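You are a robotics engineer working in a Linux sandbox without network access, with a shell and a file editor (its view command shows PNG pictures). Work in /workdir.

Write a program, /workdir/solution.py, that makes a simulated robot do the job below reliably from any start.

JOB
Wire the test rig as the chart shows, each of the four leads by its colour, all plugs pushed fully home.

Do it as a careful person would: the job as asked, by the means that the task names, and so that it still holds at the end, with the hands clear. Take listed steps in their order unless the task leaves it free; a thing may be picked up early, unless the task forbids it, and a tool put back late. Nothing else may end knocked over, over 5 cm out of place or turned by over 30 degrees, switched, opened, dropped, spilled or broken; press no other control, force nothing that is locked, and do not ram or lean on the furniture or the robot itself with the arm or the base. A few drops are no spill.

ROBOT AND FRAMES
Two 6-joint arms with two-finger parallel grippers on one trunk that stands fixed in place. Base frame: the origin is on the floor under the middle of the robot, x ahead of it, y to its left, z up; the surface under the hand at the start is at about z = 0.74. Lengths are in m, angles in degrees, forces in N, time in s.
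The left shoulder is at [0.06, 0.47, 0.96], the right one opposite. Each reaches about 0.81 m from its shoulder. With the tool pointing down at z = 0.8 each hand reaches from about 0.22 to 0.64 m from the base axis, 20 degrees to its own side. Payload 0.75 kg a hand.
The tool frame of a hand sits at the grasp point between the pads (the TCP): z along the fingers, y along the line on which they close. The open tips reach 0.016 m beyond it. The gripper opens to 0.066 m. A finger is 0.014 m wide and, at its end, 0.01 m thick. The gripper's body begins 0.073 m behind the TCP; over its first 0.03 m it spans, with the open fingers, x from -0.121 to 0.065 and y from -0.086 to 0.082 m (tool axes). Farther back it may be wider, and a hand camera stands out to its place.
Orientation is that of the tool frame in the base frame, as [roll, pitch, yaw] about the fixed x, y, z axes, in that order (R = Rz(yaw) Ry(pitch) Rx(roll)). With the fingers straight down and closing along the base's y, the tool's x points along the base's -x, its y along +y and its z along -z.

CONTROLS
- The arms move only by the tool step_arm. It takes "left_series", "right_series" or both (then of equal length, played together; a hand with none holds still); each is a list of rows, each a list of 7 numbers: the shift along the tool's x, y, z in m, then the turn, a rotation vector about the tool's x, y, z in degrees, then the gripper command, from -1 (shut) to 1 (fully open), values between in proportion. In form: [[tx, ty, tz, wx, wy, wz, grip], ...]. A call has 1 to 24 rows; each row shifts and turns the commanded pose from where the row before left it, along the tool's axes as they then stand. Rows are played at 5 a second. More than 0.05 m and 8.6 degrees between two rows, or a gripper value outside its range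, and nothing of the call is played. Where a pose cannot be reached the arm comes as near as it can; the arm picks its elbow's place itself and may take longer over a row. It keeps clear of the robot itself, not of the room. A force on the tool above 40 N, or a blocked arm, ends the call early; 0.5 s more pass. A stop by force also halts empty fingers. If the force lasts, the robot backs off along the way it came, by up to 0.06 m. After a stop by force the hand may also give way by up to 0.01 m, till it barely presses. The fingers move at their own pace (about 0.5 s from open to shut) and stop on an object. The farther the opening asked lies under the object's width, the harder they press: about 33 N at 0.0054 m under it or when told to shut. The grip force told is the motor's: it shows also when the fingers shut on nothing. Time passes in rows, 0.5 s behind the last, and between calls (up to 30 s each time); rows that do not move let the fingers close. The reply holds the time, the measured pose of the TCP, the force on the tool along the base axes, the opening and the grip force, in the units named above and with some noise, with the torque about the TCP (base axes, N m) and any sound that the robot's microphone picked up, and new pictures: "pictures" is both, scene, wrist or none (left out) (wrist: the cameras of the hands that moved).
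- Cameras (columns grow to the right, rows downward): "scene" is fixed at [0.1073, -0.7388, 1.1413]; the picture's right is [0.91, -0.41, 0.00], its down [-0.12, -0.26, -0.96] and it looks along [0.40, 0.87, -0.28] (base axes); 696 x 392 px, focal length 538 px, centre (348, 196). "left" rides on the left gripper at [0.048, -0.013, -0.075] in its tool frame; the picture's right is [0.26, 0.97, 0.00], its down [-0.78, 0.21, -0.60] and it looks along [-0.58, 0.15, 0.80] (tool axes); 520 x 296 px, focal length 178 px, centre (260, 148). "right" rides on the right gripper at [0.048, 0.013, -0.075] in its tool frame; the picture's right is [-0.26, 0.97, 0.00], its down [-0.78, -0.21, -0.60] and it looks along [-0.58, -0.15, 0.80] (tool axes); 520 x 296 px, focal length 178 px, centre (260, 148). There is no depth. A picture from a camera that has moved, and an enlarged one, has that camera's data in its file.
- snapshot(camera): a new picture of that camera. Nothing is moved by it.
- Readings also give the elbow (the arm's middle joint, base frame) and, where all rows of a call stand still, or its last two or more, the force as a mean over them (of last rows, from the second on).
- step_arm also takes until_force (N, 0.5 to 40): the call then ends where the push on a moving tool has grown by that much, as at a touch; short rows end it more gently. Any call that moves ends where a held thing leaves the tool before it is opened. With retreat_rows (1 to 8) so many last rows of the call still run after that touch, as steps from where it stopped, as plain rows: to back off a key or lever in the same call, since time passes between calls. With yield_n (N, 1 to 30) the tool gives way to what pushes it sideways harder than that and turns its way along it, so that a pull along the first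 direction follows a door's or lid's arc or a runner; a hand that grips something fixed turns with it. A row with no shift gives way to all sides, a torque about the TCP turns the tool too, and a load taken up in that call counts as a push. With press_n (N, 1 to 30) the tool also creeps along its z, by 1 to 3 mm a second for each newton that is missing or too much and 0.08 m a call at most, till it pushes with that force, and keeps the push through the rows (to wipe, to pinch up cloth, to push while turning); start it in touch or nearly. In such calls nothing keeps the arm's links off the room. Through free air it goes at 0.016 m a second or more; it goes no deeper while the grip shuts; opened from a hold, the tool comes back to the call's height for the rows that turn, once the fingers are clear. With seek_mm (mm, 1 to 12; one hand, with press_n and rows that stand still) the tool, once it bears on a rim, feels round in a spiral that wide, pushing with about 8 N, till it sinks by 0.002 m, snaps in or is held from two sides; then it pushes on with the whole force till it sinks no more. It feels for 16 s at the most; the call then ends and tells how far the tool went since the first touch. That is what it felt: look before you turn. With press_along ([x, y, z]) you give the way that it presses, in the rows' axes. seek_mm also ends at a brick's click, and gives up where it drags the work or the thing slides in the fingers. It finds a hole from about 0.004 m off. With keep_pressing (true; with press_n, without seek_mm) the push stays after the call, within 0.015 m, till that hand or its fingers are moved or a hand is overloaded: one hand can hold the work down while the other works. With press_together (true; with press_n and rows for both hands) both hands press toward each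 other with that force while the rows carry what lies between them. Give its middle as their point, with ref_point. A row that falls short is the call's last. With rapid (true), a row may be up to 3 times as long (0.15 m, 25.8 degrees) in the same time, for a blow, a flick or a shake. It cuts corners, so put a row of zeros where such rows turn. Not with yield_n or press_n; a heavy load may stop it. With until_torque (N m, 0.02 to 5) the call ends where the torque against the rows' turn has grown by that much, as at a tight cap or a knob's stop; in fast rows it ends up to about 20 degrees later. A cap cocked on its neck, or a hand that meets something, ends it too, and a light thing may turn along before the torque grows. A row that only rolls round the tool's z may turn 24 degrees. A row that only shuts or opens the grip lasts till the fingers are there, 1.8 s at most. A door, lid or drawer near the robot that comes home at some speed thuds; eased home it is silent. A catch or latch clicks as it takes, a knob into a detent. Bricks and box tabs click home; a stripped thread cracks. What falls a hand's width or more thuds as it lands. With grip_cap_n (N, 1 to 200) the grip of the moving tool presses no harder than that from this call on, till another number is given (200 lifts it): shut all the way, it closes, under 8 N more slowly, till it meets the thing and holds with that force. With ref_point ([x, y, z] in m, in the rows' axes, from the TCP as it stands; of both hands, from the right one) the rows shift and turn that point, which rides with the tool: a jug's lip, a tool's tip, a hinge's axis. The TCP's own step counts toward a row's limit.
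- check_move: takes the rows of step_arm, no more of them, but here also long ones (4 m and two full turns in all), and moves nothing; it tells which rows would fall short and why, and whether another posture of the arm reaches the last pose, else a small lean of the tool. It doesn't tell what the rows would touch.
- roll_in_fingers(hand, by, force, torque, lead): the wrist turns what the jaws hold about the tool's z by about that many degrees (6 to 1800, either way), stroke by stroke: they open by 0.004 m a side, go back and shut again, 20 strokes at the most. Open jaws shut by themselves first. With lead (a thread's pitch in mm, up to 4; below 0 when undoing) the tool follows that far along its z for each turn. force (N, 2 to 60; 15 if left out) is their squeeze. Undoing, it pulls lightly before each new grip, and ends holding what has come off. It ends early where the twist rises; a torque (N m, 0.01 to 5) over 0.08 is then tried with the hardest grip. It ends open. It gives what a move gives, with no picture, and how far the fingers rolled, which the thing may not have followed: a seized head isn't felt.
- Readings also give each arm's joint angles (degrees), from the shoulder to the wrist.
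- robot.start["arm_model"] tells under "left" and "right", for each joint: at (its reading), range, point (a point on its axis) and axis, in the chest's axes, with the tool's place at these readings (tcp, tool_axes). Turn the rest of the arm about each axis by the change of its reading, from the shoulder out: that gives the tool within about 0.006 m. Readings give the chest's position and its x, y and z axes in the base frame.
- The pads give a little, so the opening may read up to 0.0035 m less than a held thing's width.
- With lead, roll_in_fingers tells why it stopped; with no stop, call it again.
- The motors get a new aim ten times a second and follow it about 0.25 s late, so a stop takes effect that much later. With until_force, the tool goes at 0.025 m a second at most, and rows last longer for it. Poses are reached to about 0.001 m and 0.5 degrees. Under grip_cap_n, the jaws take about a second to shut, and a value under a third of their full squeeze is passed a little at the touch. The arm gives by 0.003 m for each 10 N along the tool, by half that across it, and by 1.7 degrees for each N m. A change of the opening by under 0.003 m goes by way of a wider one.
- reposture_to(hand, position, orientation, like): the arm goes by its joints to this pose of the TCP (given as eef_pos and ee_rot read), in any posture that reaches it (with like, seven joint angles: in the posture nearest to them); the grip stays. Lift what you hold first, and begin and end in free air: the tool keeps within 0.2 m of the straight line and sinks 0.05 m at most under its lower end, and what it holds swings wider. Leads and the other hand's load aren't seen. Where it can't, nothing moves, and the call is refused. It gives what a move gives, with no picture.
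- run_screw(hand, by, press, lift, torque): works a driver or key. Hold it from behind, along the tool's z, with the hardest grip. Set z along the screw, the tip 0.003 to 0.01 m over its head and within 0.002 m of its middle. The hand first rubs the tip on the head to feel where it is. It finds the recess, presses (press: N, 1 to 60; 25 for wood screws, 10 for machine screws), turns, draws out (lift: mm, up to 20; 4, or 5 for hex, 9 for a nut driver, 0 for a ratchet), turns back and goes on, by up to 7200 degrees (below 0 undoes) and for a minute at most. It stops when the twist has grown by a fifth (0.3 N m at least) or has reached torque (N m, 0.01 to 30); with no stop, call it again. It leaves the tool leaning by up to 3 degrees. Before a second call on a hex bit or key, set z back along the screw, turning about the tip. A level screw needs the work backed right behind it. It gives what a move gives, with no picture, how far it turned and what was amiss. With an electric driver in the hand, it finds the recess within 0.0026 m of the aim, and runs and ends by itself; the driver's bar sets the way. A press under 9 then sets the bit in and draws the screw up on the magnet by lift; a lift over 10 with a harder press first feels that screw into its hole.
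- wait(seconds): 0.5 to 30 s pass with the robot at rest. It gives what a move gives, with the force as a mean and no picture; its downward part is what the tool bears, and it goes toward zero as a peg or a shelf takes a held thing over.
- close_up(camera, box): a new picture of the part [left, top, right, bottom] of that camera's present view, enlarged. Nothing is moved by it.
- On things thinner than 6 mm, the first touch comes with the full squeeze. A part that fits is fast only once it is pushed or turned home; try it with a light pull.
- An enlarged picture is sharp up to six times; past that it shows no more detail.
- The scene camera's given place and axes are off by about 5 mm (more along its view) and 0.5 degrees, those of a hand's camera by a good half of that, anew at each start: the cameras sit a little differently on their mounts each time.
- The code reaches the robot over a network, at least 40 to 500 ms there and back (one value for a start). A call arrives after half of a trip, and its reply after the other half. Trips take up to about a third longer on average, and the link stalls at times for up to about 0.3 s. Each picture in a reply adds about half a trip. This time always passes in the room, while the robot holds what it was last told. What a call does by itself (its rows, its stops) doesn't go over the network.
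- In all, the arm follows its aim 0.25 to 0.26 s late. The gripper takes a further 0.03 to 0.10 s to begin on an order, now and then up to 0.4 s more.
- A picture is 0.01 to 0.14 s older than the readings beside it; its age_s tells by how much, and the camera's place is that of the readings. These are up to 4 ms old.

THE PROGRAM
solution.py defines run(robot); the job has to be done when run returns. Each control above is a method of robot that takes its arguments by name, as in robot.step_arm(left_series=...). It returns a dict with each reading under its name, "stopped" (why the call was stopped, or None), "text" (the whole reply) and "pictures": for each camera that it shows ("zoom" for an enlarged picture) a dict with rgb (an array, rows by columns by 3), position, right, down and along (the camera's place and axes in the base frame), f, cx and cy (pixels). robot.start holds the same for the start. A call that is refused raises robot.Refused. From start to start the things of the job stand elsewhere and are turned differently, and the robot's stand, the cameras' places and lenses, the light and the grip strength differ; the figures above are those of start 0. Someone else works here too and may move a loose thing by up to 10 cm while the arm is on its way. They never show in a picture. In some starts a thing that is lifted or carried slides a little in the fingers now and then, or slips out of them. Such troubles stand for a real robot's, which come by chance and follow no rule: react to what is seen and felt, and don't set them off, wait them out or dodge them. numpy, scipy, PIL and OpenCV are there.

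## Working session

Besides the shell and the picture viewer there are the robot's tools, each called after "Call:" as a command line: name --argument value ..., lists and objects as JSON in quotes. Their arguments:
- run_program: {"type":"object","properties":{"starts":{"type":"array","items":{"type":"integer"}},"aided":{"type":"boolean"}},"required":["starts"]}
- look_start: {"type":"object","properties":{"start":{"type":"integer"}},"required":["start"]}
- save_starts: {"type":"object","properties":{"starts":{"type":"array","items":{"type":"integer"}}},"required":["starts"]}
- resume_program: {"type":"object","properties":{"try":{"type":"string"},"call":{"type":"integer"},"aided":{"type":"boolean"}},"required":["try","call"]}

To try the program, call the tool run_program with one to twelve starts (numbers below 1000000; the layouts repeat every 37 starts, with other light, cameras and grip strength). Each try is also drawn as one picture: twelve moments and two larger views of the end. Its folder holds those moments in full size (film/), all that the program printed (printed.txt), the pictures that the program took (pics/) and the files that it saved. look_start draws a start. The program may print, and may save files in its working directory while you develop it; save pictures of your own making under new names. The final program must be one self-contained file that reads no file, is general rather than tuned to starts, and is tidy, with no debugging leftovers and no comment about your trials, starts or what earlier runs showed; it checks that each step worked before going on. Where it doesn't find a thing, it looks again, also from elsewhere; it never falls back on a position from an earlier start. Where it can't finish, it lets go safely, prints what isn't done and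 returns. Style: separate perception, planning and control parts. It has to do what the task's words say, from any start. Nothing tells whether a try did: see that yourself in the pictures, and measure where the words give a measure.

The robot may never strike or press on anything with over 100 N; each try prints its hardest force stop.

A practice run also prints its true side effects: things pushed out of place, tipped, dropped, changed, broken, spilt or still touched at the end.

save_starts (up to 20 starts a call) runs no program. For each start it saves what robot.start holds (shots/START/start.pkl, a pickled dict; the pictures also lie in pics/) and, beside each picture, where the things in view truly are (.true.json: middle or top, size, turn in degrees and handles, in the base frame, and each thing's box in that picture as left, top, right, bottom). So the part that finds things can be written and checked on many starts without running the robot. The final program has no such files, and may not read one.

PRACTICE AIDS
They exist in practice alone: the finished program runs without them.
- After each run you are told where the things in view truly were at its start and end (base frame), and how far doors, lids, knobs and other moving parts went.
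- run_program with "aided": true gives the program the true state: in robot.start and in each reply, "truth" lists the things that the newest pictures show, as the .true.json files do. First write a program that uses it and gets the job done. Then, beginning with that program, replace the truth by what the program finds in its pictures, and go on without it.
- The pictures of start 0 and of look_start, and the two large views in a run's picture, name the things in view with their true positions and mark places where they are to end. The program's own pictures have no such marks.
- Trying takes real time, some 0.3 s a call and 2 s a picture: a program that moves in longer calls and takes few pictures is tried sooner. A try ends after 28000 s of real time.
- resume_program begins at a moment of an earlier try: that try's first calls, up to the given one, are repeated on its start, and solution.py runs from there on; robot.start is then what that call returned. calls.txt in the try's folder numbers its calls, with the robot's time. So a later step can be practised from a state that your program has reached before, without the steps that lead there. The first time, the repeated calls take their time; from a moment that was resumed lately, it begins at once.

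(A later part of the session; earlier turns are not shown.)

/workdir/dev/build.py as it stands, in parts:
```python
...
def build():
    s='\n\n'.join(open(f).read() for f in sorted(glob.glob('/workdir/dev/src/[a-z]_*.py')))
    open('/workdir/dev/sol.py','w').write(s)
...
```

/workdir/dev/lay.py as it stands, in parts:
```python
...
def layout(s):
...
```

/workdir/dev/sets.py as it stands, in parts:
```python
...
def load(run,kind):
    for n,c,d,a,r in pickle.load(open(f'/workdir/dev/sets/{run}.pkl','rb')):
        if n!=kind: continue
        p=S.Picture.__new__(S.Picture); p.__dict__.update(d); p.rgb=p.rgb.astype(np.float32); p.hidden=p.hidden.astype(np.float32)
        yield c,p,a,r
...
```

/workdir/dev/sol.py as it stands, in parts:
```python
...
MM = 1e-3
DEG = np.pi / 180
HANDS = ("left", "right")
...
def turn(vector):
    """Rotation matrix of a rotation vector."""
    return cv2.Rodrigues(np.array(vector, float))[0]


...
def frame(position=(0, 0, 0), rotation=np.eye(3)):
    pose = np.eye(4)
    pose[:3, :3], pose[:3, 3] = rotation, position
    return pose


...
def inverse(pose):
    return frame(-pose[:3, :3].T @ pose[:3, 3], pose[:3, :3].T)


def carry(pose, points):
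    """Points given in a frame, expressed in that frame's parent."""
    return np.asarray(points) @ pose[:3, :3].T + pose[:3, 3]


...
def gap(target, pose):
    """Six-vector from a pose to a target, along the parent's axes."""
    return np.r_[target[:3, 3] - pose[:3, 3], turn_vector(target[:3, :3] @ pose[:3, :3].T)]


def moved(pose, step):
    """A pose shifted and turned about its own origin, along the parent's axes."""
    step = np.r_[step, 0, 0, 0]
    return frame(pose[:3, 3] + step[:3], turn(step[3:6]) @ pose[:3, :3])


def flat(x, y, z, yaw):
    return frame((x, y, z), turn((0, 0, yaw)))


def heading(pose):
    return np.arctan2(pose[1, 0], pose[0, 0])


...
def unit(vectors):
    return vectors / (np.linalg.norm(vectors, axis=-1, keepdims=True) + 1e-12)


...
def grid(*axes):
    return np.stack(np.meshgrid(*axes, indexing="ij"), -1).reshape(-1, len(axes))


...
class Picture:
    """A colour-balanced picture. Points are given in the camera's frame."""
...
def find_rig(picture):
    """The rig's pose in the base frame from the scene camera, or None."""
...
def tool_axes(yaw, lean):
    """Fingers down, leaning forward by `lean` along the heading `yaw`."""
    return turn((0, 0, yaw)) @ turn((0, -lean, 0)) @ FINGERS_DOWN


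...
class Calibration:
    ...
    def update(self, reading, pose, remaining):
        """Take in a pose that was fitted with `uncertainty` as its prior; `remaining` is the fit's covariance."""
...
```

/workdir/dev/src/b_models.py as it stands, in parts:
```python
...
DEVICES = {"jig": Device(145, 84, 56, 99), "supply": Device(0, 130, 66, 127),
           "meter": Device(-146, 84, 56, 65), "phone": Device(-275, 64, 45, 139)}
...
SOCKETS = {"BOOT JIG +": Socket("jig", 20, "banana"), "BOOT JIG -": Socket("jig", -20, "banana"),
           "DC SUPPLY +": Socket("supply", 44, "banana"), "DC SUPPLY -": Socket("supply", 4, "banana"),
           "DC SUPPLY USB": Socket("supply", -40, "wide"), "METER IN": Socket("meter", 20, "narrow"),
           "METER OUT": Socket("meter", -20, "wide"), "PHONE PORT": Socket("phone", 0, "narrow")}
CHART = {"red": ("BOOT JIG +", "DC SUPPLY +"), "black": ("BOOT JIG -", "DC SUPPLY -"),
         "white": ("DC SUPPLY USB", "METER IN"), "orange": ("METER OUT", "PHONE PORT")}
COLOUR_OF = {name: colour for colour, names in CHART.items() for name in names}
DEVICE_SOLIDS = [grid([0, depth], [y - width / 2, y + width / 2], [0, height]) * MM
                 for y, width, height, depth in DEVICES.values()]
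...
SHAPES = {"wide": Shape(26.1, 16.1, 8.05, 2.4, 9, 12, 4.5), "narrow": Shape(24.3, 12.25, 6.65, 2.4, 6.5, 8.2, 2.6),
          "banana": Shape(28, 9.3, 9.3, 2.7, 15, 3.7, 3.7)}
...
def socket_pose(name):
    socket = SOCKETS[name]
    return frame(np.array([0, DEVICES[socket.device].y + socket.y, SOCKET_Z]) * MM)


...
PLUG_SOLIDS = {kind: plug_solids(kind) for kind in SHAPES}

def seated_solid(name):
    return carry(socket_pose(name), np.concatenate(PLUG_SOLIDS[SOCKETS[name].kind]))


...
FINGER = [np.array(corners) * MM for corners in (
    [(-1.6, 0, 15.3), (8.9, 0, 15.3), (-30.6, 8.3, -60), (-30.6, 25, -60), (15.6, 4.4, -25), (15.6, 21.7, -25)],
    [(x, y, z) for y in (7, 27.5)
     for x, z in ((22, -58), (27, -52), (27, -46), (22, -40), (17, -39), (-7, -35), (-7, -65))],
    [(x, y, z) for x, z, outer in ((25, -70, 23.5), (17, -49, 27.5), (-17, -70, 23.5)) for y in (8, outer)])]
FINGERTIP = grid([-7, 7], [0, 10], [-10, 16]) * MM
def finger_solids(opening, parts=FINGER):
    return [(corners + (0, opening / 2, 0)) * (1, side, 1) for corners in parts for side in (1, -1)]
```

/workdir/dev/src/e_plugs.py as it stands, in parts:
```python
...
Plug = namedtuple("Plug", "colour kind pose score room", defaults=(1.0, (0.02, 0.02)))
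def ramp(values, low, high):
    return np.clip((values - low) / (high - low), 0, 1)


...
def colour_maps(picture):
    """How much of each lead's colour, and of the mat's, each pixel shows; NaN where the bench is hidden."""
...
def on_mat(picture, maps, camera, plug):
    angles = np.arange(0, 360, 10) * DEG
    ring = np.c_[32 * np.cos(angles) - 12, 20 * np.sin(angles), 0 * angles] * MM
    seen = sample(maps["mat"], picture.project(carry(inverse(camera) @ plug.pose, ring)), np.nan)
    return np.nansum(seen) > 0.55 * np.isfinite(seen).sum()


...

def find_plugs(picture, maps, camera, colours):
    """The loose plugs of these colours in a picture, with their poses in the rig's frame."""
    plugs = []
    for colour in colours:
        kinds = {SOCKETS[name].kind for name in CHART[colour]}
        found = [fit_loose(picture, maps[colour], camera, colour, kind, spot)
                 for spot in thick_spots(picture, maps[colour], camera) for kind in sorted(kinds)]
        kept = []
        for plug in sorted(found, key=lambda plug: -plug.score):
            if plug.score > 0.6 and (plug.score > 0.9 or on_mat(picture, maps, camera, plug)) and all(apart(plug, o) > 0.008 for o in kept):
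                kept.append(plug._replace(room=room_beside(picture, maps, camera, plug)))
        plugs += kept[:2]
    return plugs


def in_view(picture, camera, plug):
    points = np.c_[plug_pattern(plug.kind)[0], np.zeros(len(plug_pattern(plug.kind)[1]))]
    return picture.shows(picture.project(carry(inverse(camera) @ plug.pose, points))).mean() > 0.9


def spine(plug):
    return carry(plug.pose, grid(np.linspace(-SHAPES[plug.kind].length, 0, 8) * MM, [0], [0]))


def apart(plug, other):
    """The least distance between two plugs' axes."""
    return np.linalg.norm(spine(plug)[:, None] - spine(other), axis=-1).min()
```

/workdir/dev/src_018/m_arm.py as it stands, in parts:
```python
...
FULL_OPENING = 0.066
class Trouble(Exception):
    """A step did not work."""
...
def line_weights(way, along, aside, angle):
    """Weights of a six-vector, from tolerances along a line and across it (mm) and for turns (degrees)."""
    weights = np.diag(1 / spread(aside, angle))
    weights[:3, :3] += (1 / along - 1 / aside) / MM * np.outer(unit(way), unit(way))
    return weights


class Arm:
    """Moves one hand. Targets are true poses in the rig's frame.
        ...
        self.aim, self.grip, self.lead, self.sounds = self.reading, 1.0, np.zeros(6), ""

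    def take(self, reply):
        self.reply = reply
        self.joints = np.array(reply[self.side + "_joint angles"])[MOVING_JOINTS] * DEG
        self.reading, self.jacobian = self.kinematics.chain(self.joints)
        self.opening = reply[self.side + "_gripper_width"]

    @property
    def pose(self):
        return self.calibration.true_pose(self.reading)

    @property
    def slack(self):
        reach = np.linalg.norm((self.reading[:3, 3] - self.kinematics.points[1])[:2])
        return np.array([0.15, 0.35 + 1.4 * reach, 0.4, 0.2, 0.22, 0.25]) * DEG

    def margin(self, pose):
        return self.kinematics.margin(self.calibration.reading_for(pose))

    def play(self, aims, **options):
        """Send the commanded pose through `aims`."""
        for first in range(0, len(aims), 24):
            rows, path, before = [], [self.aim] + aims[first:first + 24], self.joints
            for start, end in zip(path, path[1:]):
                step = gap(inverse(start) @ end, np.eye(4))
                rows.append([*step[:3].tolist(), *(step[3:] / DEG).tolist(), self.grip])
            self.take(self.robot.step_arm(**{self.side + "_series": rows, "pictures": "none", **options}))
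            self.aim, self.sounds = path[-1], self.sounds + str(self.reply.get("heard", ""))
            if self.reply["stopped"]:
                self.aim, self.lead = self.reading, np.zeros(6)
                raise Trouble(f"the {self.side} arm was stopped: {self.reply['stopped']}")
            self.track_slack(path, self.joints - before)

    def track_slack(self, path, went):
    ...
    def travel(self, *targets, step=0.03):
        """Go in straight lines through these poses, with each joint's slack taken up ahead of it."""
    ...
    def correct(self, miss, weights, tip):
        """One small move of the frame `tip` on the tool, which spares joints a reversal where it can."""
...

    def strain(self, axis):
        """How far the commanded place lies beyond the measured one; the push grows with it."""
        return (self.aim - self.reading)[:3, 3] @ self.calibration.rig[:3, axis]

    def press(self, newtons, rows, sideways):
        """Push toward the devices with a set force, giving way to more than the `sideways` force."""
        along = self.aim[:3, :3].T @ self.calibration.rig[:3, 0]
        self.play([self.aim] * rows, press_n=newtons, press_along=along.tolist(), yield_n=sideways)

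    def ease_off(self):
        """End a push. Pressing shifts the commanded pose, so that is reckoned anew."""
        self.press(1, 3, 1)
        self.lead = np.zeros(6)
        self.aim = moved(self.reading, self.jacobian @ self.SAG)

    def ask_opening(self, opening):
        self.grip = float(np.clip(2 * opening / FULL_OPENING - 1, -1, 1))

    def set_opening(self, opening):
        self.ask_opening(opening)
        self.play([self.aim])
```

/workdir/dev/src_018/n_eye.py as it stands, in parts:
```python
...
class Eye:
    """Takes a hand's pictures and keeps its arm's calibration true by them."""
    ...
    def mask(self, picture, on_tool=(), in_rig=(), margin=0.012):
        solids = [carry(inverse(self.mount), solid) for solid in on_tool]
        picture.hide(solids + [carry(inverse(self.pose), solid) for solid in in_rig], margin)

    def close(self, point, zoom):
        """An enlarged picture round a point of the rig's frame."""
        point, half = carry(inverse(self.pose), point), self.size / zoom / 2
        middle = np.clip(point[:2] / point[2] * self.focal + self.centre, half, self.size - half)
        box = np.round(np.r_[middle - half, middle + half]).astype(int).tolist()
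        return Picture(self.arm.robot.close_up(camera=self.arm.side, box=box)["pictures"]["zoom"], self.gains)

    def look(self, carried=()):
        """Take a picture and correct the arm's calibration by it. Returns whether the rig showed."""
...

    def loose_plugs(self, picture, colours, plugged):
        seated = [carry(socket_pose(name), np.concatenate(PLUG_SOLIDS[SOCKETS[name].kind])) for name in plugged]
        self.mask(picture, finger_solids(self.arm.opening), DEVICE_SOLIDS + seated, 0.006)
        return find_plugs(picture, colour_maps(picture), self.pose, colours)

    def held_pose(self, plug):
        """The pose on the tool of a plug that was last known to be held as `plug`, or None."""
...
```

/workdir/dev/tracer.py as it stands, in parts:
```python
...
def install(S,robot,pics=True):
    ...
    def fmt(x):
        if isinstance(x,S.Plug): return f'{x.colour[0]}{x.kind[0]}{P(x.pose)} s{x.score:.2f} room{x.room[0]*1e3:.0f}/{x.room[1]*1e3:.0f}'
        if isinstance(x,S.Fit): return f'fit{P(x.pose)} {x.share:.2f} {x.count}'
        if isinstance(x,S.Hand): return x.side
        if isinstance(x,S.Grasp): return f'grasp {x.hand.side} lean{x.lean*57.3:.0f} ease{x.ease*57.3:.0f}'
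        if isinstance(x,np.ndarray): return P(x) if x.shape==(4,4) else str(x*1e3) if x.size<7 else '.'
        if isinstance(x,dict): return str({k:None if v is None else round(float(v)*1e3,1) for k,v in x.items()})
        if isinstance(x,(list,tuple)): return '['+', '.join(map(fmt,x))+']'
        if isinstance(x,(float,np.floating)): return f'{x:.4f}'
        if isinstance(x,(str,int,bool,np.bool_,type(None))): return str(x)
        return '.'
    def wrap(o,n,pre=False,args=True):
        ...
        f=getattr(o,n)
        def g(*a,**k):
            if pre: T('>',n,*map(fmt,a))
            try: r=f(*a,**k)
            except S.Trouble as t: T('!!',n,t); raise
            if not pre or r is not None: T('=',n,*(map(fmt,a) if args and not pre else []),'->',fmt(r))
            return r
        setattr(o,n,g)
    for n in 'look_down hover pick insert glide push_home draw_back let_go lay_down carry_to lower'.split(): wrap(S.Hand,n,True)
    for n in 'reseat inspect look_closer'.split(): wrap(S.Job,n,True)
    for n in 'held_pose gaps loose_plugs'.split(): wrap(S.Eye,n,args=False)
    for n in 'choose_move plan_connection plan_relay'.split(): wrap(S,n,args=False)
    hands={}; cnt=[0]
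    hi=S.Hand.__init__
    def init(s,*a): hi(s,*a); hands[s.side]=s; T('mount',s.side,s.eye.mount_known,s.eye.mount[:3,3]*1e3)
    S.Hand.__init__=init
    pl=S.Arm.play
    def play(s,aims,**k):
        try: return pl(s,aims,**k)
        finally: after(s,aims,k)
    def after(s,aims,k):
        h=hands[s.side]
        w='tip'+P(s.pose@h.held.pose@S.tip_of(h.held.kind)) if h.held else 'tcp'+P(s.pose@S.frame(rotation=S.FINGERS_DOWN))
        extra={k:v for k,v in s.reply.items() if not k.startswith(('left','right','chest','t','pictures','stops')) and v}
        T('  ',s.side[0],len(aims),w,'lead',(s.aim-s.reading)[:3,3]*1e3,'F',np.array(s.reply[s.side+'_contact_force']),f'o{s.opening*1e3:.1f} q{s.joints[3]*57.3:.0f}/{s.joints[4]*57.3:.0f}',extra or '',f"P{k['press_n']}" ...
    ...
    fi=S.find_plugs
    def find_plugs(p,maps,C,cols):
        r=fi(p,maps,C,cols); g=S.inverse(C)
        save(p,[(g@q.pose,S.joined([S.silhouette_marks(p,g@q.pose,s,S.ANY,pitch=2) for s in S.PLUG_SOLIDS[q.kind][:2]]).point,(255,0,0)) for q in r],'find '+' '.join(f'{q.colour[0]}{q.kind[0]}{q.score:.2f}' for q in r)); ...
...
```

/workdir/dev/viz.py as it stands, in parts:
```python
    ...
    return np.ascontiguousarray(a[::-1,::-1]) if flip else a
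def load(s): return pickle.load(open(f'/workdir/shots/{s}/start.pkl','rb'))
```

```bash
cd /workdir/dev; cat > ed.py <<'E'
def sub(p,*pairs):
    p='/workdir/dev/src/'+p; s=open(p).read()
    for a,b in pairs:
        assert s.count(a)==1,(p,a,s.count(a)); s=s.replace(a,b)
    open(p,'w').write(s)
E
python - <<'E'
from ed import sub
sub('e_plugs.py',
('''def find_plugs(picture, maps, camera, colours):
    """The loose plugs of these colours in a picture, with their poses in the rig's frame."""
    plugs = []
''','''def find_plugs(picture, camera, colours, near=None):
    """The loose plugs of these colours, with their poses in the rig's frame: those on the mat, or `near` a plug."""
    def plausible(plug):
        if near:
            return plug.score > 0.55 and np.linalg.norm(spine(plug) - spine(near), axis=1).max() < 0.02
        return plug.score > 0.9 or plug.score > 0.62 and on_mat(picture, maps, camera, plug)

    plugs, maps = [], colour_maps(picture)
'''),
("plug.score > 0.6 and (plug.score > 0.9 or on_mat(picture, maps, camera, plug)) and all(apart(plug, o) > 0.008 for o in kept)",
 "plausible(plug) and all(apart(plug, other) > 0.008 for other in kept)"),
('''def spine(plug):
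    return carry(plug.pose, grid(np.linspace(-SHAPES[plug.kind].length, 0, 8) * MM, [0], [0]))


def apart(plug, other):
    """The least distance between two plugs' axes."""
    return np.linalg.norm(spine(plug)[:, None] - spine(other), axis=-1).min()''',
'''def spine(plug, tail=0.0):
    """Points along a plug's axis from back to front, with so much of its cable taken as straight."""
    return carry(plug.pose, grid(np.linspace(-SHAPES[plug.kind].length * MM - tail, 0, 12), [0], [0]))


def apart(plug, other, tail=0.0):
    """The least distance from a plug's axis to that of another and its tail."""
    return np.linalg.norm(spine(plug)[:, None] - spine(other, tail), axis=-1).min()'''))
sub('n_eye.py',
('''    def loose_plugs(self, picture, colours, plugged):
        seated = [carry(socket_pose(name), np.concatenate(PLUG_SOLIDS[SOCKETS[name].kind])) for name in plugged]
        self.mask(picture, finger_solids(self.arm.opening), DEVICE_SOLIDS + seated, 0.006)
        return find_plugs(picture, colour_maps(picture), self.pose, colours)''',
'''    def loose_plugs(self, picture, colours, plugged, near=None):
        self.mask(picture, finger_solids(self.arm.opening), obstacles(plugged), 0.006)
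        return find_plugs(picture, self.pose, colours, near)'''))
sub('b_models.py',
('''def seated_solid(name):
    return carry(socket_pose(name), np.concatenate(PLUG_SOLIDS[SOCKETS[name].kind]))
''','''def obstacles(plugged):
    """The devices, and the plugs that sit in these sockets."""
    return DEVICE_SOLIDS + [carry(socket_pose(name), np.concatenate(PLUG_SOLIDS[SOCKETS[name].kind]))
                            for name in plugged]
'''))
E
cat > src/l_plan.py <<'E'
# ======================================================================================
# Planning: grasps, and the order of the plugs
# ======================================================================================

GRIP_BACK = 0.019
STANDOFF = 0.018
CARRY_X, CARRY_Z = -0.055, 0.084
TRAVEL_Z = 0.105
ROBOT_DECK = np.array([(-0.3, -0.6, 0), (0.19, 0.6, 0.835)])
GRIPPER_BODY = grid(np.linspace(-0.121, 0.065, 10), np.linspace(-0.086, 0.086, 9), [-0.103, -0.073])

# `grip` is the tool's pose in the plug's frame.
Grasp = namedtuple("Grasp", "ease hand grip")


def tip_of(kind):
    return frame((SHAPES[kind].nose * MM, 0, 0))


def laid(x, y, yaw, kind):
    return flat(x, y, SHAPES[kind].height / 2 * MM, yaw)


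def levelled(pose):
    return flat(*pose[:3, 3], heading(pose))


def raised(pose, height):
    return moved(pose, (0, 0, height))


def grip_on(kind, lean, back=GRIP_BACK):
    """The tool in a plug's frame, with the fingertips level with the plug's underside."""
    height = 7 * abs(np.sin(lean)) + 16 * np.cos(lean) - SHAPES[kind].height / 2
    return frame((-back, 0, height * MM), tool_axes(0, lean))


def hover_over(plug, grip):
    return levelled(plug.pose) @ moved(grip, (-0.012, 0, 0.07))


def before_socket(name, distance):
    """A plug's pose with its tip this far in front of a socket."""
    return socket_pose(name) @ frame((-distance, 0, 0)) @ inverse(tip_of(SOCKETS[name].kind))


def view_pose(arm, x, y, height):
    """A tool pose within reach from which the hand's camera sees what lies round a place."""
    level = turn((0, -20 * DEG, 0)) @ tool_axes((-14 if arm.side == "left" else 14) * DEG, 0)
    poses = [frame((x - height / 2 - back, y, height), level) for back in np.arange(0, 0.1, 0.01)]
    return next((pose for pose in poses if arm.margin(pose) > 3 * DEG), poses[-1])


def in_box(points, corners, margin):
    return ((points > corners.min(0) - margin) & (points < corners.max(0) + margin)).all(1).any()


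def hand_is_clear(arm, pose, opening, solids, margin):
    """Whether a hand at this pose keeps off these solids, the bench and the robot's own deck."""
    shares = np.linspace(0, 1, 7)[:, None, None, None]
    fingers = carry(pose, np.concatenate([(shares * corners[:, None] + (1 - shares) * corners).reshape(-1, 3)
                                          for corners in finger_solids(opening, [FINGER[0], FINGERTIP])]))
    body = carry(pose, GRIPPER_BODY)
    return not (any(in_box(fingers, solid, margin) or in_box(body, solid, 0.008) for solid in solids)
                or body[:, 2].min() < 0.015 or in_box(carry(arm.calibration.rig, body), ROBOT_DECK, 0.005))


def plan_grasp(hands, plug, goals, solids, leans=range(5, 46, 5), backs=(GRIP_BACK, GRIP_BACK + 0.004)):
    """The best way to take a plug from where it lies through the poses `goals`, or None."""
    start, width, options = levelled(plug.pose), SHAPES[plug.kind].width * MM, []
    for hand in hands:
        for lean, back in grid(np.array(leans) * DEG, backs):
            grip = grip_on(plug.kind, lean, back)
            poses = [hover_over(plug, grip)] + [raised(start @ grip, height) for height in (0.045, 0.03, 0.015, 0)]
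            poses += [goal @ grip for goal in goals]
            margin = min(hand.arm.margin(pose) for pose in poses)
            if margin > 0:
                ease = min(margin, 12 * DEG) - 0.15 * abs(lean - 25 * DEG) - 1.5 * DEG * hand.parked
                options.append((Grasp(ease - 30 * (back - GRIP_BACK), hand, grip), poses))
    for grasp, poses in sorted(options, key=lambda option: -option[0].ease):
        openings = [width + 0.02] + [width + 0.008] * 4 + [width] * len(goals)
        if all(hand_is_clear(grasp.hand.arm, *state, solids, 0.003) for state in zip(poses, openings)):
            return grasp
    return None


def plan_connection(hands, plug, name, plugged):
    goals = [socket_pose(name), raised(before_socket(name, STANDOFF + 0.01), 0.02)]
    return plan_grasp(hands, plug, goals, obstacles(plugged))


def overhang(plug, name, far_y=None):
    """How much the lead from a socket would hang in the way of the fingers at a loose plug, from 0 to 1.

    The lead comes straight out, sinks to the mat and bends toward `far_y`.
    """
    x, y, _ = carry(plug.pose, (-GRIP_BACK, 0, 0))
    near_y = socket_pose(name)[1, 3]
    bent_y = near_y if far_y is None else near_y + (far_y - near_y) * ramp(x, -0.05, -0.25)
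    aside = max(y - max(near_y, bent_y), min(near_y, bent_y) - y)
    return (0.3 + 0.7 * ramp(x, -0.17, -0.11)) * ramp(aside, 0.038, 0.022)


def resting_places(plug, name, others):
    """The plug lying at places from which it can go to its socket, the least crowded first."""
    def crowding(place):
        return (sum(overhang(place, other) for other in SOCKETS if other != name)
                + sum(ramp(apart(place, other, 0.1), 0.035, 0.02) + ramp(apart(other, place, 0.1), 0.035, 0.02)
                      for other in others)
                + 4 * abs(place.pose - socket_pose(name))[1, 3] + 2 * abs(place.pose - plug.pose)[1, 3]
                + abs(heading(place.pose)) + 2 * abs(place.pose[0, 3] + 0.06))

    ys = socket_pose(name)[1, 3] + np.arange(-0.08, 0.081, 0.01)
    return sorted((plug._replace(pose=laid(x, y, yaw, plug.kind))
                   for x, y, yaw in grid([-0.04, -0.07, -0.11], ys, np.array([0, -20, 20]) * DEG)), key=crowding)


def plan_relay(hands, plug, name, others, plugged):
    """A grasp, and a place to lay the plug down from which it can be taken to its socket; or None."""
    for place in resting_places(plug, name, others)[:40]:
        if plan_connection(hands, place, name, plugged):
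            grasp = plan_grasp(hands, plug, [place.pose, raised(place.pose, 0.04)], obstacles(plugged),
                               range(-15, 46, 10), (GRIP_BACK, GRIP_BACK + 0.004, GRIP_BACK + 0.009))
            if grasp:
                return grasp, place.pose
    return None


def pairings(seen, wanted):
    """Each loose plug with the sockets that it may go to; twin plugs keep their order from left to right."""
    pairs = []
    for plug in seen:
        names = [name for name in wanted if (COLOUR_OF[name], SOCKETS[name].kind) == plug[:2]]
        twins = [other for other in seen if other is not plug and other[:2] == plug[:2]]
        if twins and len(names) == 2:
            names = [names[int(plug.pose[1, 3] < twins[0].pose[1, 3])]]
        pairs += [(plug, name) for name in names]
    return pairs


def choose_move(seen, wanted, plugged, failures, cleared):
    """The plug and socket to deal with next, and whether the plug is only to be laid out of the way.

    The plug with most room goes first, and no socket is filled while a plug lies under it.
    """
    def covered(plug, name):
        return [(overhang(other, name, spine(plug, 0.1)[0, 1]), other, goal) for other, goal in pairs if other is not plug]

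    def cost(pair):
        plug, name = pair
        return (6 * ramp(min(plug.room), 0.013, 0.004) + 8 * (1 - plug.score) + 3 * failures[name]
                + 8 * sum(cover[0] for cover in covered(plug, name))
                + 2 * sum(overhang(plug, other) for other in plugged)
                + 4 * abs(plug.pose - socket_pose(name))[1, 3] + 3 * socket_pose(name)[1, 3])

    pairs = pairings(seen, wanted)
    if not pairs:
        return None
    plug, name = min(pairs, key=cost)
    for _, other, goal in covered(plug, name):
        if overhang(other, name) > 0.6 and goal not in cleared:
            return other, goal, True
    return plug, name, False
E
python - <<'E'
from ed import sub
sub('m_arm.py',
('''    def margin(self, pose):''','''    @property
    def force(self):
        return self.reply[self.side + "_contact_force"] @ self.calibration.rig[:3, :3]

    def margin(self, pose):'''),
('''    def play(self, aims, **options):
        """Send the commanded pose through `aims`."""''','''    def call(self, control, **arguments):
        try:
            return getattr(self.robot, control)(**arguments)
        except self.robot.Refused as refusal:
            raise Trouble(f"the robot refused: {refusal}") from refusal

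    def play(self, aims, may_stop=False, **options):
        """Send the commanded pose through `aims`."""'''),
('''self.take(self.robot.step_arm(**{''','''self.take(self.call("step_arm", **{'''),
('''                self.aim, self.lead = self.reading, np.zeros(6)
                raise''','''                self.aim, self.lead = self.reading, np.zeros(6)
                if may_stop:
                    return
                raise'''),
('''    def strain(self, axis):
        """How far the commanded place lies beyond the measured one; the push grows with it."""
        return (self.aim - self.reading)[:3, 3] @ self.calibration.rig[:3, axis]

    def press(self, newtons, rows, sideways):
        """Push toward the devices with a set force, giving way to more than the `sideways` force."""
        along = self.aim[:3, :3].T @ self.calibration.rig[:3, 0]
        self.play([self.aim] * rows, press_n=newtons, press_along=along.tolist(), yield_n=sideways)

    def ease_off(self):
        """End a push. Pressing shifts the commanded pose, so that is reckoned anew."""
        self.press(1, 3, 1)
        self.lead = np.zeros(6)
        self.aim = moved(self.reading, self.jacobian @ self.SAG)
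''','''    def press(self, newtons):
        """Push toward the devices with a set force, giving way to the sides."""
        along = self.aim[:3, :3].T @ self.calibration.rig[:3, 0]
        self.play([self.aim] * 9, True, press_n=newtons, press_along=along.tolist(), yield_n=3)

    def ease_off(self):
        """End a push: at a stop by touch the robot takes its command back to where the tool is."""
        self.play([moved(self.aim, k * MM * self.calibration.rig[:3, 0]) for k in (1, 2, 3)], True, until_force=0.5)

    def settle(self):
        """After a long free move, bring the reckoned command in line with the readings."""
        self.aim = moved(self.aim, 0.6 * gap(moved(self.reading, self.jacobian @ (self.lead + self.SAG)), self.aim))
'''))
sub('n_eye.py',
('''Picture(self.arm.robot.close_up(camera=self.arm.side, box=box)["pictures"]["zoom"], self.gains)''','''Picture(self.arm.call("close_up", camera=self.arm.side, box=box)["pictures"]["zoom"], self.gains)'''))
E
cat > src/o_hand.py <<'E'
# ======================================================================================
# Control: what a hand does with a plug
# ======================================================================================

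class Hand:
    DOWN = np.array([0.0, 0.0, -1.0])
    # Where to aim, beside and above a socket's middle, in one try after another.
    AIMS = np.array([(0, 0), (0, 0), (0, 1), (0, -1), (1, 0), (-1, 0)]) * MM

    def __init__(self, robot, side):
        self.side, self.parked = side, False
        self.arm = Arm(robot, side)
        self.eye = Eye(self.arm)
        self.held, self.grip = None, None

    def go(self, target):
        """Move the empty hand there, over the devices and the leads."""
        self.parked, here = False, self.arm.pose
        ways = [raised(pose, TRAVEL_Z - pose[2, 3]) for pose in (here, target) if pose[2, 3] < TRAVEL_Z]
        self.arm.travel(*ways, target, step=0.035)
        self.arm.settle()

    def park(self):
        if not self.parked:
            place = frame((0.33, 0.42 if self.side == "left" else -0.42, 1.0), tool_axes(0, 0))
            self.go(inverse(self.arm.calibration.rig) @ place)
            self.parked = True

    def look_down(self, x, y, height):
        self.rise()
        self.arm.ask_opening(FULL_OPENING)
        self.go(view_pose(self.arm, x, y, height))
        return self.eye.look()

    def rise(self):
        if self.arm.pose[2, 3] < TRAVEL_Z - 0.02:
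            self.arm.travel(raised(self.arm.pose, TRAVEL_Z - self.arm.pose[2, 3]), step=0.02)

    def hover(self, plug, grip):
        """Go over a plug and look at the rig from there."""
        self.arm.ask_opening(SHAPES[plug.kind].width * MM + 0.02)
        self.go(hover_over(plug, grip))
        self.eye.look()

    def pick(self, plug, grip, on_mat=True):
        """Lower the fingers round a plug and shut them; on the mat, just above where they have felt it."""
        arm, width = self.arm, SHAPES[plug.kind].width * MM
        left, right = np.clip(np.array(plug.room) - 0.011, 0.0025, 0.004)
        target = levelled(plug.pose) @ moved(grip, (0, (left - right) / 2, 0))
        arm.ask_opening(width + left + right)
        arm.travel(raised(target, 0.02), step=0.012)
        if on_mat:
            self.lower(raised(target, -0.003))
            target = raised(target, arm.pose[2, 3] - target[2, 3] + 0.001)
            if target[2, 3] - (plug.pose @ grip)[2, 3] > 0.008:
                raise Trouble("the fingers came down on something")
            arm.travel(raised(target, 0.006), step=0.006)
        self.lower(target)
        pose = inverse(arm.pose) @ plug.pose
        pose[1, 3] = 0
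        arm.set_opening(0)
        self.held, self.grip = plug._replace(pose=pose), grip
        self.check_grip()

    def lower(self, target):
        """Creep down to a pose or until something bears the hand."""
        arm, tip = self.arm, frame((0, 0, 0.013))
        bearing = np.clip(arm.force[2], 2.5, 5) + 3.5
        for _ in range(20):
            miss = arm.miss(target, tip)
            height, aside = -miss[2], np.linalg.norm(miss[:2])
            if height < 0.0006 or arm.force[2] > bearing:
                return
            step = 0.8 * miss
            stride = 0.001 if aside > 0.002 and 0.01 < height < 0.017 else 0.004 if height > 0.01 else 0.0025
            step[2] = -min(stride, height + 0.0001)
            arm.correct(step, line_weights(self.DOWN, 2, 0.6, 1.2), tip)

    def check_grip(self):
        if not -0.0036 < self.arm.opening - SHAPES[self.held.kind].width * MM < 0.0015:
            self.held = None
            raise Trouble("the plug is not in the fingers")

    def look_at_held(self, name):
        """Locate the rig and the plug in the fingers, and make sure that it can still be pushed home."""
        self.check_grip()
        if not self.eye.look([carry(self.held.pose, np.concatenate(PLUG_SOLIDS[self.held.kind]))]):
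            raise Trouble("the rig does not show")
        pose = self.eye.held_pose(self.held)
        if pose is None:
            raise Trouble("the plug does not show in the fingers")
        self.held = self.held._replace(pose=pose)
        home = self.holding_at(socket_pose(name))
        if self.arm.margin(home) < -5 * DEG or not hand_is_clear(self.arm, home, self.arm.opening, DEVICE_SOLIDS, MM):
            raise Trouble("the plug has slid too far in the fingers")

    def holding_at(self, pose):
        """The tool pose that puts the held plug at `pose`."""
        return pose @ inverse(self.held.pose)

    def carry_to(self, target):
        ways = [moved(pose, (min(CARRY_X - pose[0, 3], 0), 0, CARRY_Z - pose[2, 3])) for pose in (self.arm.pose, target)]
        self.arm.travel(*ways, target, step=0.015)
        self.check_grip()

    def approach(self, name, depth):
        """Where the held plug's tip is to be, from a socket's mouth, at each depth.

        The way follows the camera's line of sight, along which the pictures tell least.
        """
        tool = self.holding_at(socket_pose(name))
        sight = tool[:3, :3] @ (self.held.pose @ tip_of(self.held.kind) - self.eye.mount)[:3, 3]
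        slope = np.maximum(sight[1:] / sight[0], -0.85)
        return np.r_[depth, slope * (depth if depth < 0 else depth / 2)]

    def glide(self, name, aim, goal):
        """Steer the held plug's tip toward a socket until it is `goal` deep or meets something."""
        arm, tip, drag = self.arm, self.held.pose @ tip_of(self.held.kind), 6.0
        mouth = self.holding_at(moved(before_socket(name, 0), (0, *aim)))
        way = unit(self.approach(name, -1)) * -1
        for _ in range(25):
            miss = arm.miss(mouth, tip)
            depth = -miss[0]
            if depth < -0.003:
                drag = np.clip(-arm.force[0], drag, 11)
            if depth > goal or -arm.force[0] > drag + 7:
                return
            aside = miss[:3] + self.approach(name, depth)
            aside -= way * (aside @ way)
            stride = 0.004 if depth < -0.011 else 0.0007 if np.abs(aside).max() > 0.0008 and depth > -0.004 else 0.0016
            ahead = self.approach(name, depth + stride) - self.approach(name, depth)
            arm.correct(np.r_[0.8 * aside + ahead, 0.8 * miss[3:]], line_weights(way, 1.5, 0.3, 0.7), tip)

    def push_home(self, name):
        """Push the plug into a socket. True if it has snapped in and goes no deeper."""
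        arm, home, done = self.arm, self.holding_at(socket_pose(name)), False
        miss = arm.miss(home, self.held.pose)
        for newtons in (15, 15, 19, 19):
            arm.press(newtons)
            before, miss = miss, arm.miss(home, self.held.pose)
            snapped, at_rest = "snap" in arm.sounds, before[0] - miss[0] < 0.001
            done = snapped and at_rest and miss[0] < 0.005
            astray = np.abs(miss[1:3]).max() > 0.004 or at_rest and miss[0] > 0.7 * SHAPES[self.held.kind].nose * MM
            if done or astray and not snapped:
                break
        arm.ease_off()
        return done

    def insert(self, name):
        for count, aim in enumerate(self.AIMS):
            start = self.holding_at(moved(before_socket(name, 0), self.approach(name, -STANDOFF)))
            if count:
                self.arm.travel(start, step=0.008)
            else:
                self.carry_to(start)
            self.arm.sounds = ""
            for goal in (-0.006, 0.0025):
                self.look_at_held(name)
                self.glide(name, aim, goal)
            if self.push_home(name):
                return
            self.draw_back(name)
        raise Trouble("the plug does not go in")

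    def draw_back(self, name):
        depth = -self.arm.miss(self.holding_at(before_socket(name, 0)), self.held.pose)[0]
        self.arm.travel(moved(self.arm.pose, (-max(depth, 0) - 0.012, 0, 0)), step=0.006)

    def lay_down(self, pose):
        self.carry_to(raised(pose @ self.grip, 0.02))
        self.lower(raised(pose @ self.grip, 0.003))
        self.held = None

    def let_go(self):
        """Open the fingers a little and lift them clear."""
        arm = self.arm
        if arm.force[2] > 6:
            arm.travel(raised(arm.pose, 0.003))
        arm.set_opening(max(arm.opening, 0.009) + 0.01)
        self.held = None
        arm.travel(moved(arm.pose, (-0.005, 0, 0.03)), moved(arm.pose, (-0.01, 0, TRAVEL_Z - arm.pose[2, 3])), step=0.012)
E
cat > src/z_job.py <<'E'
# ======================================================================================
# The job
# ======================================================================================

class Job:
    """Keeps track of the plugs and works through the chart."""

    FIRST_VIEWS = [(-0.11, 0.16), (-0.11, -0.04), (-0.11, -0.23)]
    MORE_VIEWS = [(x, y) for x in (-0.06, -0.18) for y in (0.3, 0.17, 0.04, -0.09, -0.22, -0.35)]
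    TRIES = 8
    ROUNDS = 5
    PLAY = 0.0012

    def __init__(self, robot):
        self.robot, self.rig, self.hands = robot, None, [Hand(robot, side) for side in HANDS]
        self.seen, self.missed, self.plugged, self.home, self.cleared = [], [], [], [], []
        self.failures, self.reseated = Counter(), Counter()

    @property
    def wanted(self):
        return [name for name in SOCKETS if name not in self.plugged and self.failures[name] < self.TRIES]

    def use(self, hand):
        for other in self.hands:
            if other is not hand:
                other.park()
        return hand

    def hand_near(self, x, y):
        across = carry(self.rig, (x, y, 0))[1] + 0.08 * (self.hands[1].parked - self.hands[0].parked)
        return self.use(self.hands[int(across < 0)])

    def locate_rig(self):
        reply = self.robot.start
        for _ in range(4):
            self.rig = find_rig(Picture(reply["pictures"]["scene"]))
            if self.rig is not None:
                break
            self.use(None)
            reply = self.robot.snapshot(camera="scene")
        else:
            raise Trouble("the test rig does not show")
        for hand in self.hands:
            hand.arm.calibration.rig = self.rig

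    def survey(self, x, y):
        """Look at the mat round a place and bring the list of loose plugs up to date."""
        hand = self.hand_near(x, y)
        hand.look_down(x, y, 0.2)
        picture = hand.eye.close((x - 0.01, y, 0), 2)
        colours = [colour for colour, names in CHART.items() if not set(names) <= set(self.plugged)]
        found = hand.eye.loose_plugs(picture, colours, self.plugged)
        self.seen = [plug for plug in self.seen if not in_view(picture, hand.eye.pose, plug)]
        self.note([plug for plug in found if sum(alike(plug, other) for other in self.missed) < 2])

    def note(self, found):
        plugs, self.seen = sorted(found + self.seen, key=lambda plug: -plug.score), []
        for plug in plugs:
            loose = sum(name not in self.plugged and SOCKETS[name].kind == plug.kind for name in CHART[plug.colour])
            same = [other for other in self.seen if other.colour == plug.colour]
            if sum(other.kind == plug.kind for other in same) < loose and all(apart(plug, o) > 0.008 for o in same):
                self.seen.append(plug)

    def next_move(self):
        """What to do next; looks all over the mat while no plug is known."""
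        for place in [None] + self.MORE_VIEWS:
            if place:
                self.attempt(None, self.survey, *place)
            move = choose_move(self.seen, self.wanted, self.plugged, self.failures, self.cleared)
            if move:
                return move
        return None

    def plan(self, hands, plug, name, aside):
        """A grasp, and the place where the plug is to be laid down if it does not go straight to its socket."""
        grasp = None if aside else plan_connection(hands, plug, name, self.plugged)
        plan = (grasp, None) if grasp else plan_relay(hands, plug, name, self.seen, self.plugged)
        if plan is None:
            raise Trouble("no hand reaches the plug")
        return plan

    def look_closer(self, hand, plug, grip):
        """The plug as it shows from just above."""
        hand.hover(plug, grip)
        found = hand.eye.loose_plugs(hand.eye.close(spine(plug)[3], 3), [plug.colour], self.plugged, plug)
        if not found or found[0].kind != plug.kind:
            self.missed.append(plug)
            raise Trouble("the plug is not where it was seen")
        return found[0]

    def connect(self, plug, name, aside):
        self.seen = [other for other in self.seen if other is not plug]
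        self.cleared += [name] * aside
        grasp, _ = self.plan(self.hands, plug, name, aside)
        hand = self.use(grasp.hand)
        plug = self.look_closer(hand, plug, grasp.grip)
        grasp, place = self.plan([hand], plug, name, aside)
        try:
            hand.pick(plug, grasp.grip)
            if place is None:
                hand.insert(name)
                self.plugged.append(name)
            else:
                hand.lay_down(place)
                self.failures[name] += 0.5
        finally:
            self.free(hand, name)

    def free(self, hand, name):
        """Leave the hand empty and clear; a plug that is not in its socket goes back on the mat."""
        try:
            if hand.held and name not in self.plugged:
                hand.check_grip()
                hand.draw_back(name)
                places = resting_places(hand.held._replace(pose=hand.arm.pose @ hand.held.pose), name, self.seen)
                hand.lay_down(max(places[:10], key=lambda place: hand.arm.margin(place.pose @ hand.grip) > 0).pose)
        finally:
            hand.let_go()

    def attempt(self, name, step, *arguments):
        try:
            step(*arguments)
        except Trouble as trouble:
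            self.failures[name] += 1
            print(f"{name or 'Looking round'}: {trouble}")

    def connect_all(self):
        while self.wanted:
            move = self.next_move()
            if move is None:
                break
            plug, name, _ = move
            self.attempt(name, self.connect, *move)
            if self.wanted:
                others = [other for other in self.seen if other.colour == plug.colour]
                x, y, _ = spine(others[0] if others and name in self.plugged else plug)[6]
                self.seen = [other for other in self.seen if other.colour != plug.colour]
                self.attempt(None, self.survey, np.clip(x, -0.14, -0.09), y)

    def reseat(self, name, out):
        """Take hold of a plug that may stand out of its socket, and push it home."""
        plug = Plug(COLOUR_OF[name], SOCKETS[name].kind, moved(socket_pose(name), (-out, 0, 0)))
        self.plugged.remove(name)
        grasp = plan_grasp(self.hands, plug, [socket_pose(name)], obstacles(self.plugged))
        if grasp is None:
            raise Trouble("no hand reaches the plug")
        hand = self.use(grasp.hand)
        hand.hover(plug._replace(pose=raised(plug.pose, -0.025)), grasp.grip)
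        try:
            hand.pick(plug, grasp.grip, on_mat=False)
            self.plugged.append(name)
            self.reseated[name] += 1
            hand.push_home(name)
        finally:
            hand.let_go()

    def inspect(self):
        """Look at every socket, and push in each plug that is not seen to be home."""
        gaps = {}
        for device, (y, *_) in DEVICES.items():
            hand = self.hand_near(0, y * MM)
            hand.look_down(0.045, y * MM, 0.15)
            gaps.update(hand.eye.gaps([name for name, socket in SOCKETS.items() if socket.device == device]))
        self.plugged = [name for name, out in gaps.items() if out is not None or name in self.plugged]
        self.home = [name for name in self.plugged if self.reseated[name] >= (1 if gaps[name] is None else 2)
                     or gaps[name] is not None and gaps[name] < self.PLAY]
        for name in [name for name in self.plugged if name not in self.home]:
            self.attempt(name, self.reseat, name, gaps[name] or 0.0)

    def work(self):
        self.locate_rig()
        for place in self.FIRST_VIEWS:
            self.attempt(None, self.survey, *place)
        for _ in range(self.ROUNDS):
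            self.connect_all()
            self.attempt(None, self.inspect)
            if len(self.home) == len(SOCKETS):
                break


def run(robot):
    job = Job(robot)
    try:
        job.work()
        job.use(None)
    except Trouble as trouble:
        print(f"Stopped: {trouble}")
    missing = [name for name in SOCKETS if name not in job.home]
    print("Not done: " + ", ".join(missing) if missing else "All eight plugs are home.")
E
cat >> src/e_plugs.py <<'E'


def alike(plug, other):
    return plug[:2] == other[:2] and np.linalg.norm(spine(plug) - spine(other), axis=1).max() < 0.012
E
python - <<'E'
import re
s=open('tracer.py').read()
s=s.replace("lean{x.lean*57.3:.0f} ease","lean{np.arcsin(x.grip[0,2])*57.3:.0f} back{-x.grip[0,3]*1e3:.0f} ease")
s=s.replace("def play(s,aims,**k):\n        try: return pl(s,aims,**k)","def play(s,aims,*a,**k):\n        try: return pl(s,aims,*a,**k)")
s=s.replace("def find_plugs(p,maps,C,cols):\n        r=fi(p,maps,C,cols)","def find_plugs(p,C,*a):\n        r=fi(p,C,*a)")
s=s.replace("'choose_move plan_connection plan_relay'","'choose_move plan_relay'")
s=s.replace("for n in 'reseat inspect look_closer'.split(): wrap(S.Job,n,True)","for n in 'reseat inspect'.split(): wrap(S.Job,n,True)\n    for n in 'look_closer plan'.split(): wrap(S.Job,n,args=False)")
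s=s.replace("'look_down hover pick insert glide push_home draw_back let_go lay_down carry_to lower'","'look_down pick insert glide push_home draw_back let_go lay_down lower'")
s=s.replace("extra={k:v for","extra={k:str(v)[:90] for")
open('tracer.py','w').write(s)
E
cat > t11.py <<'E'
import build; build.build()
from lay import *
from collections import Counter
import time
class H: pass
for s in range(37):
    rig,P=layout(s); st=pickle.load(open(f'/workdir/shots/{s}/start.pkl','rb'))
    class R: start=st
    hands=[]
    for side in S.HANDS:
        h=H(); h.side=side; h.parked=False; h.arm=S.Arm(R,side); h.arm.calibration.rig=rig; hands.append(h)
    wanted=list(S.SOCKETS); plugged=[]; cleared=[]; out=[]; t=time.time(); fails=Counter()
    for _ in range(14):
        m=S.choose_move(P,wanted,plugged,fails,cleared)
        if not m: break
        p,n,aside=m; P=[q for q in P if q is not p]; cleared+=[n]*aside
        g=None if aside else S.plan_connection(hands,p,n,plugged); nm=n.split(' ',1)[1].replace(' ','').replace('SUPPLY','S')
        if g: wanted.remove(n); plugged.append(n); out.append(f"{nm}:{g.hand.side[0]}{np.arcsin(g.grip[0,2])*57.3:.0f}{'*' if g.grip[0,3]<-.02 else ''}"); continue
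        r=S.plan_relay(hands,p,n,P,plugged)
        if r: P.append(p._replace(pose=r[1])); out.append(f"[{nm} {'aside' if aside else 'relay'} {r[1][0,3]*1e3:.0f},{r[1][1,3]*1e3:.0f}]")
        else: out.append(f'!!{nm}')
    print(s,*out,f'{time.time()-t:.1f}s')
E
python t11.py
```

```text
Traceback (most recent call last):
  File "/workdir/dev/t11.py", line 11, in <module>
    h=H(); h.side=side; h.parked=False; h.arm=S.Arm(R,side); h.arm.calibration.rig=rig; hands.append(h)
                                              ~~~~~^^^^^^^^
  File "/workdir/dev/sol.py", line 974, in __init__
    self.kinematics = Kinematics(robot.start, side)
                      ~~~~~~~~~~^^^^^^^^^^^^^^^^^^^
  File "/workdir/dev/sol.py", line 675, in __init__
    model, chest = start["arm_model"][side], np.array([0, 0, start["chest position"][2]])
                   ~~~~~^^^^^^^^^^^^^
KeyError: 'arm_model'
```

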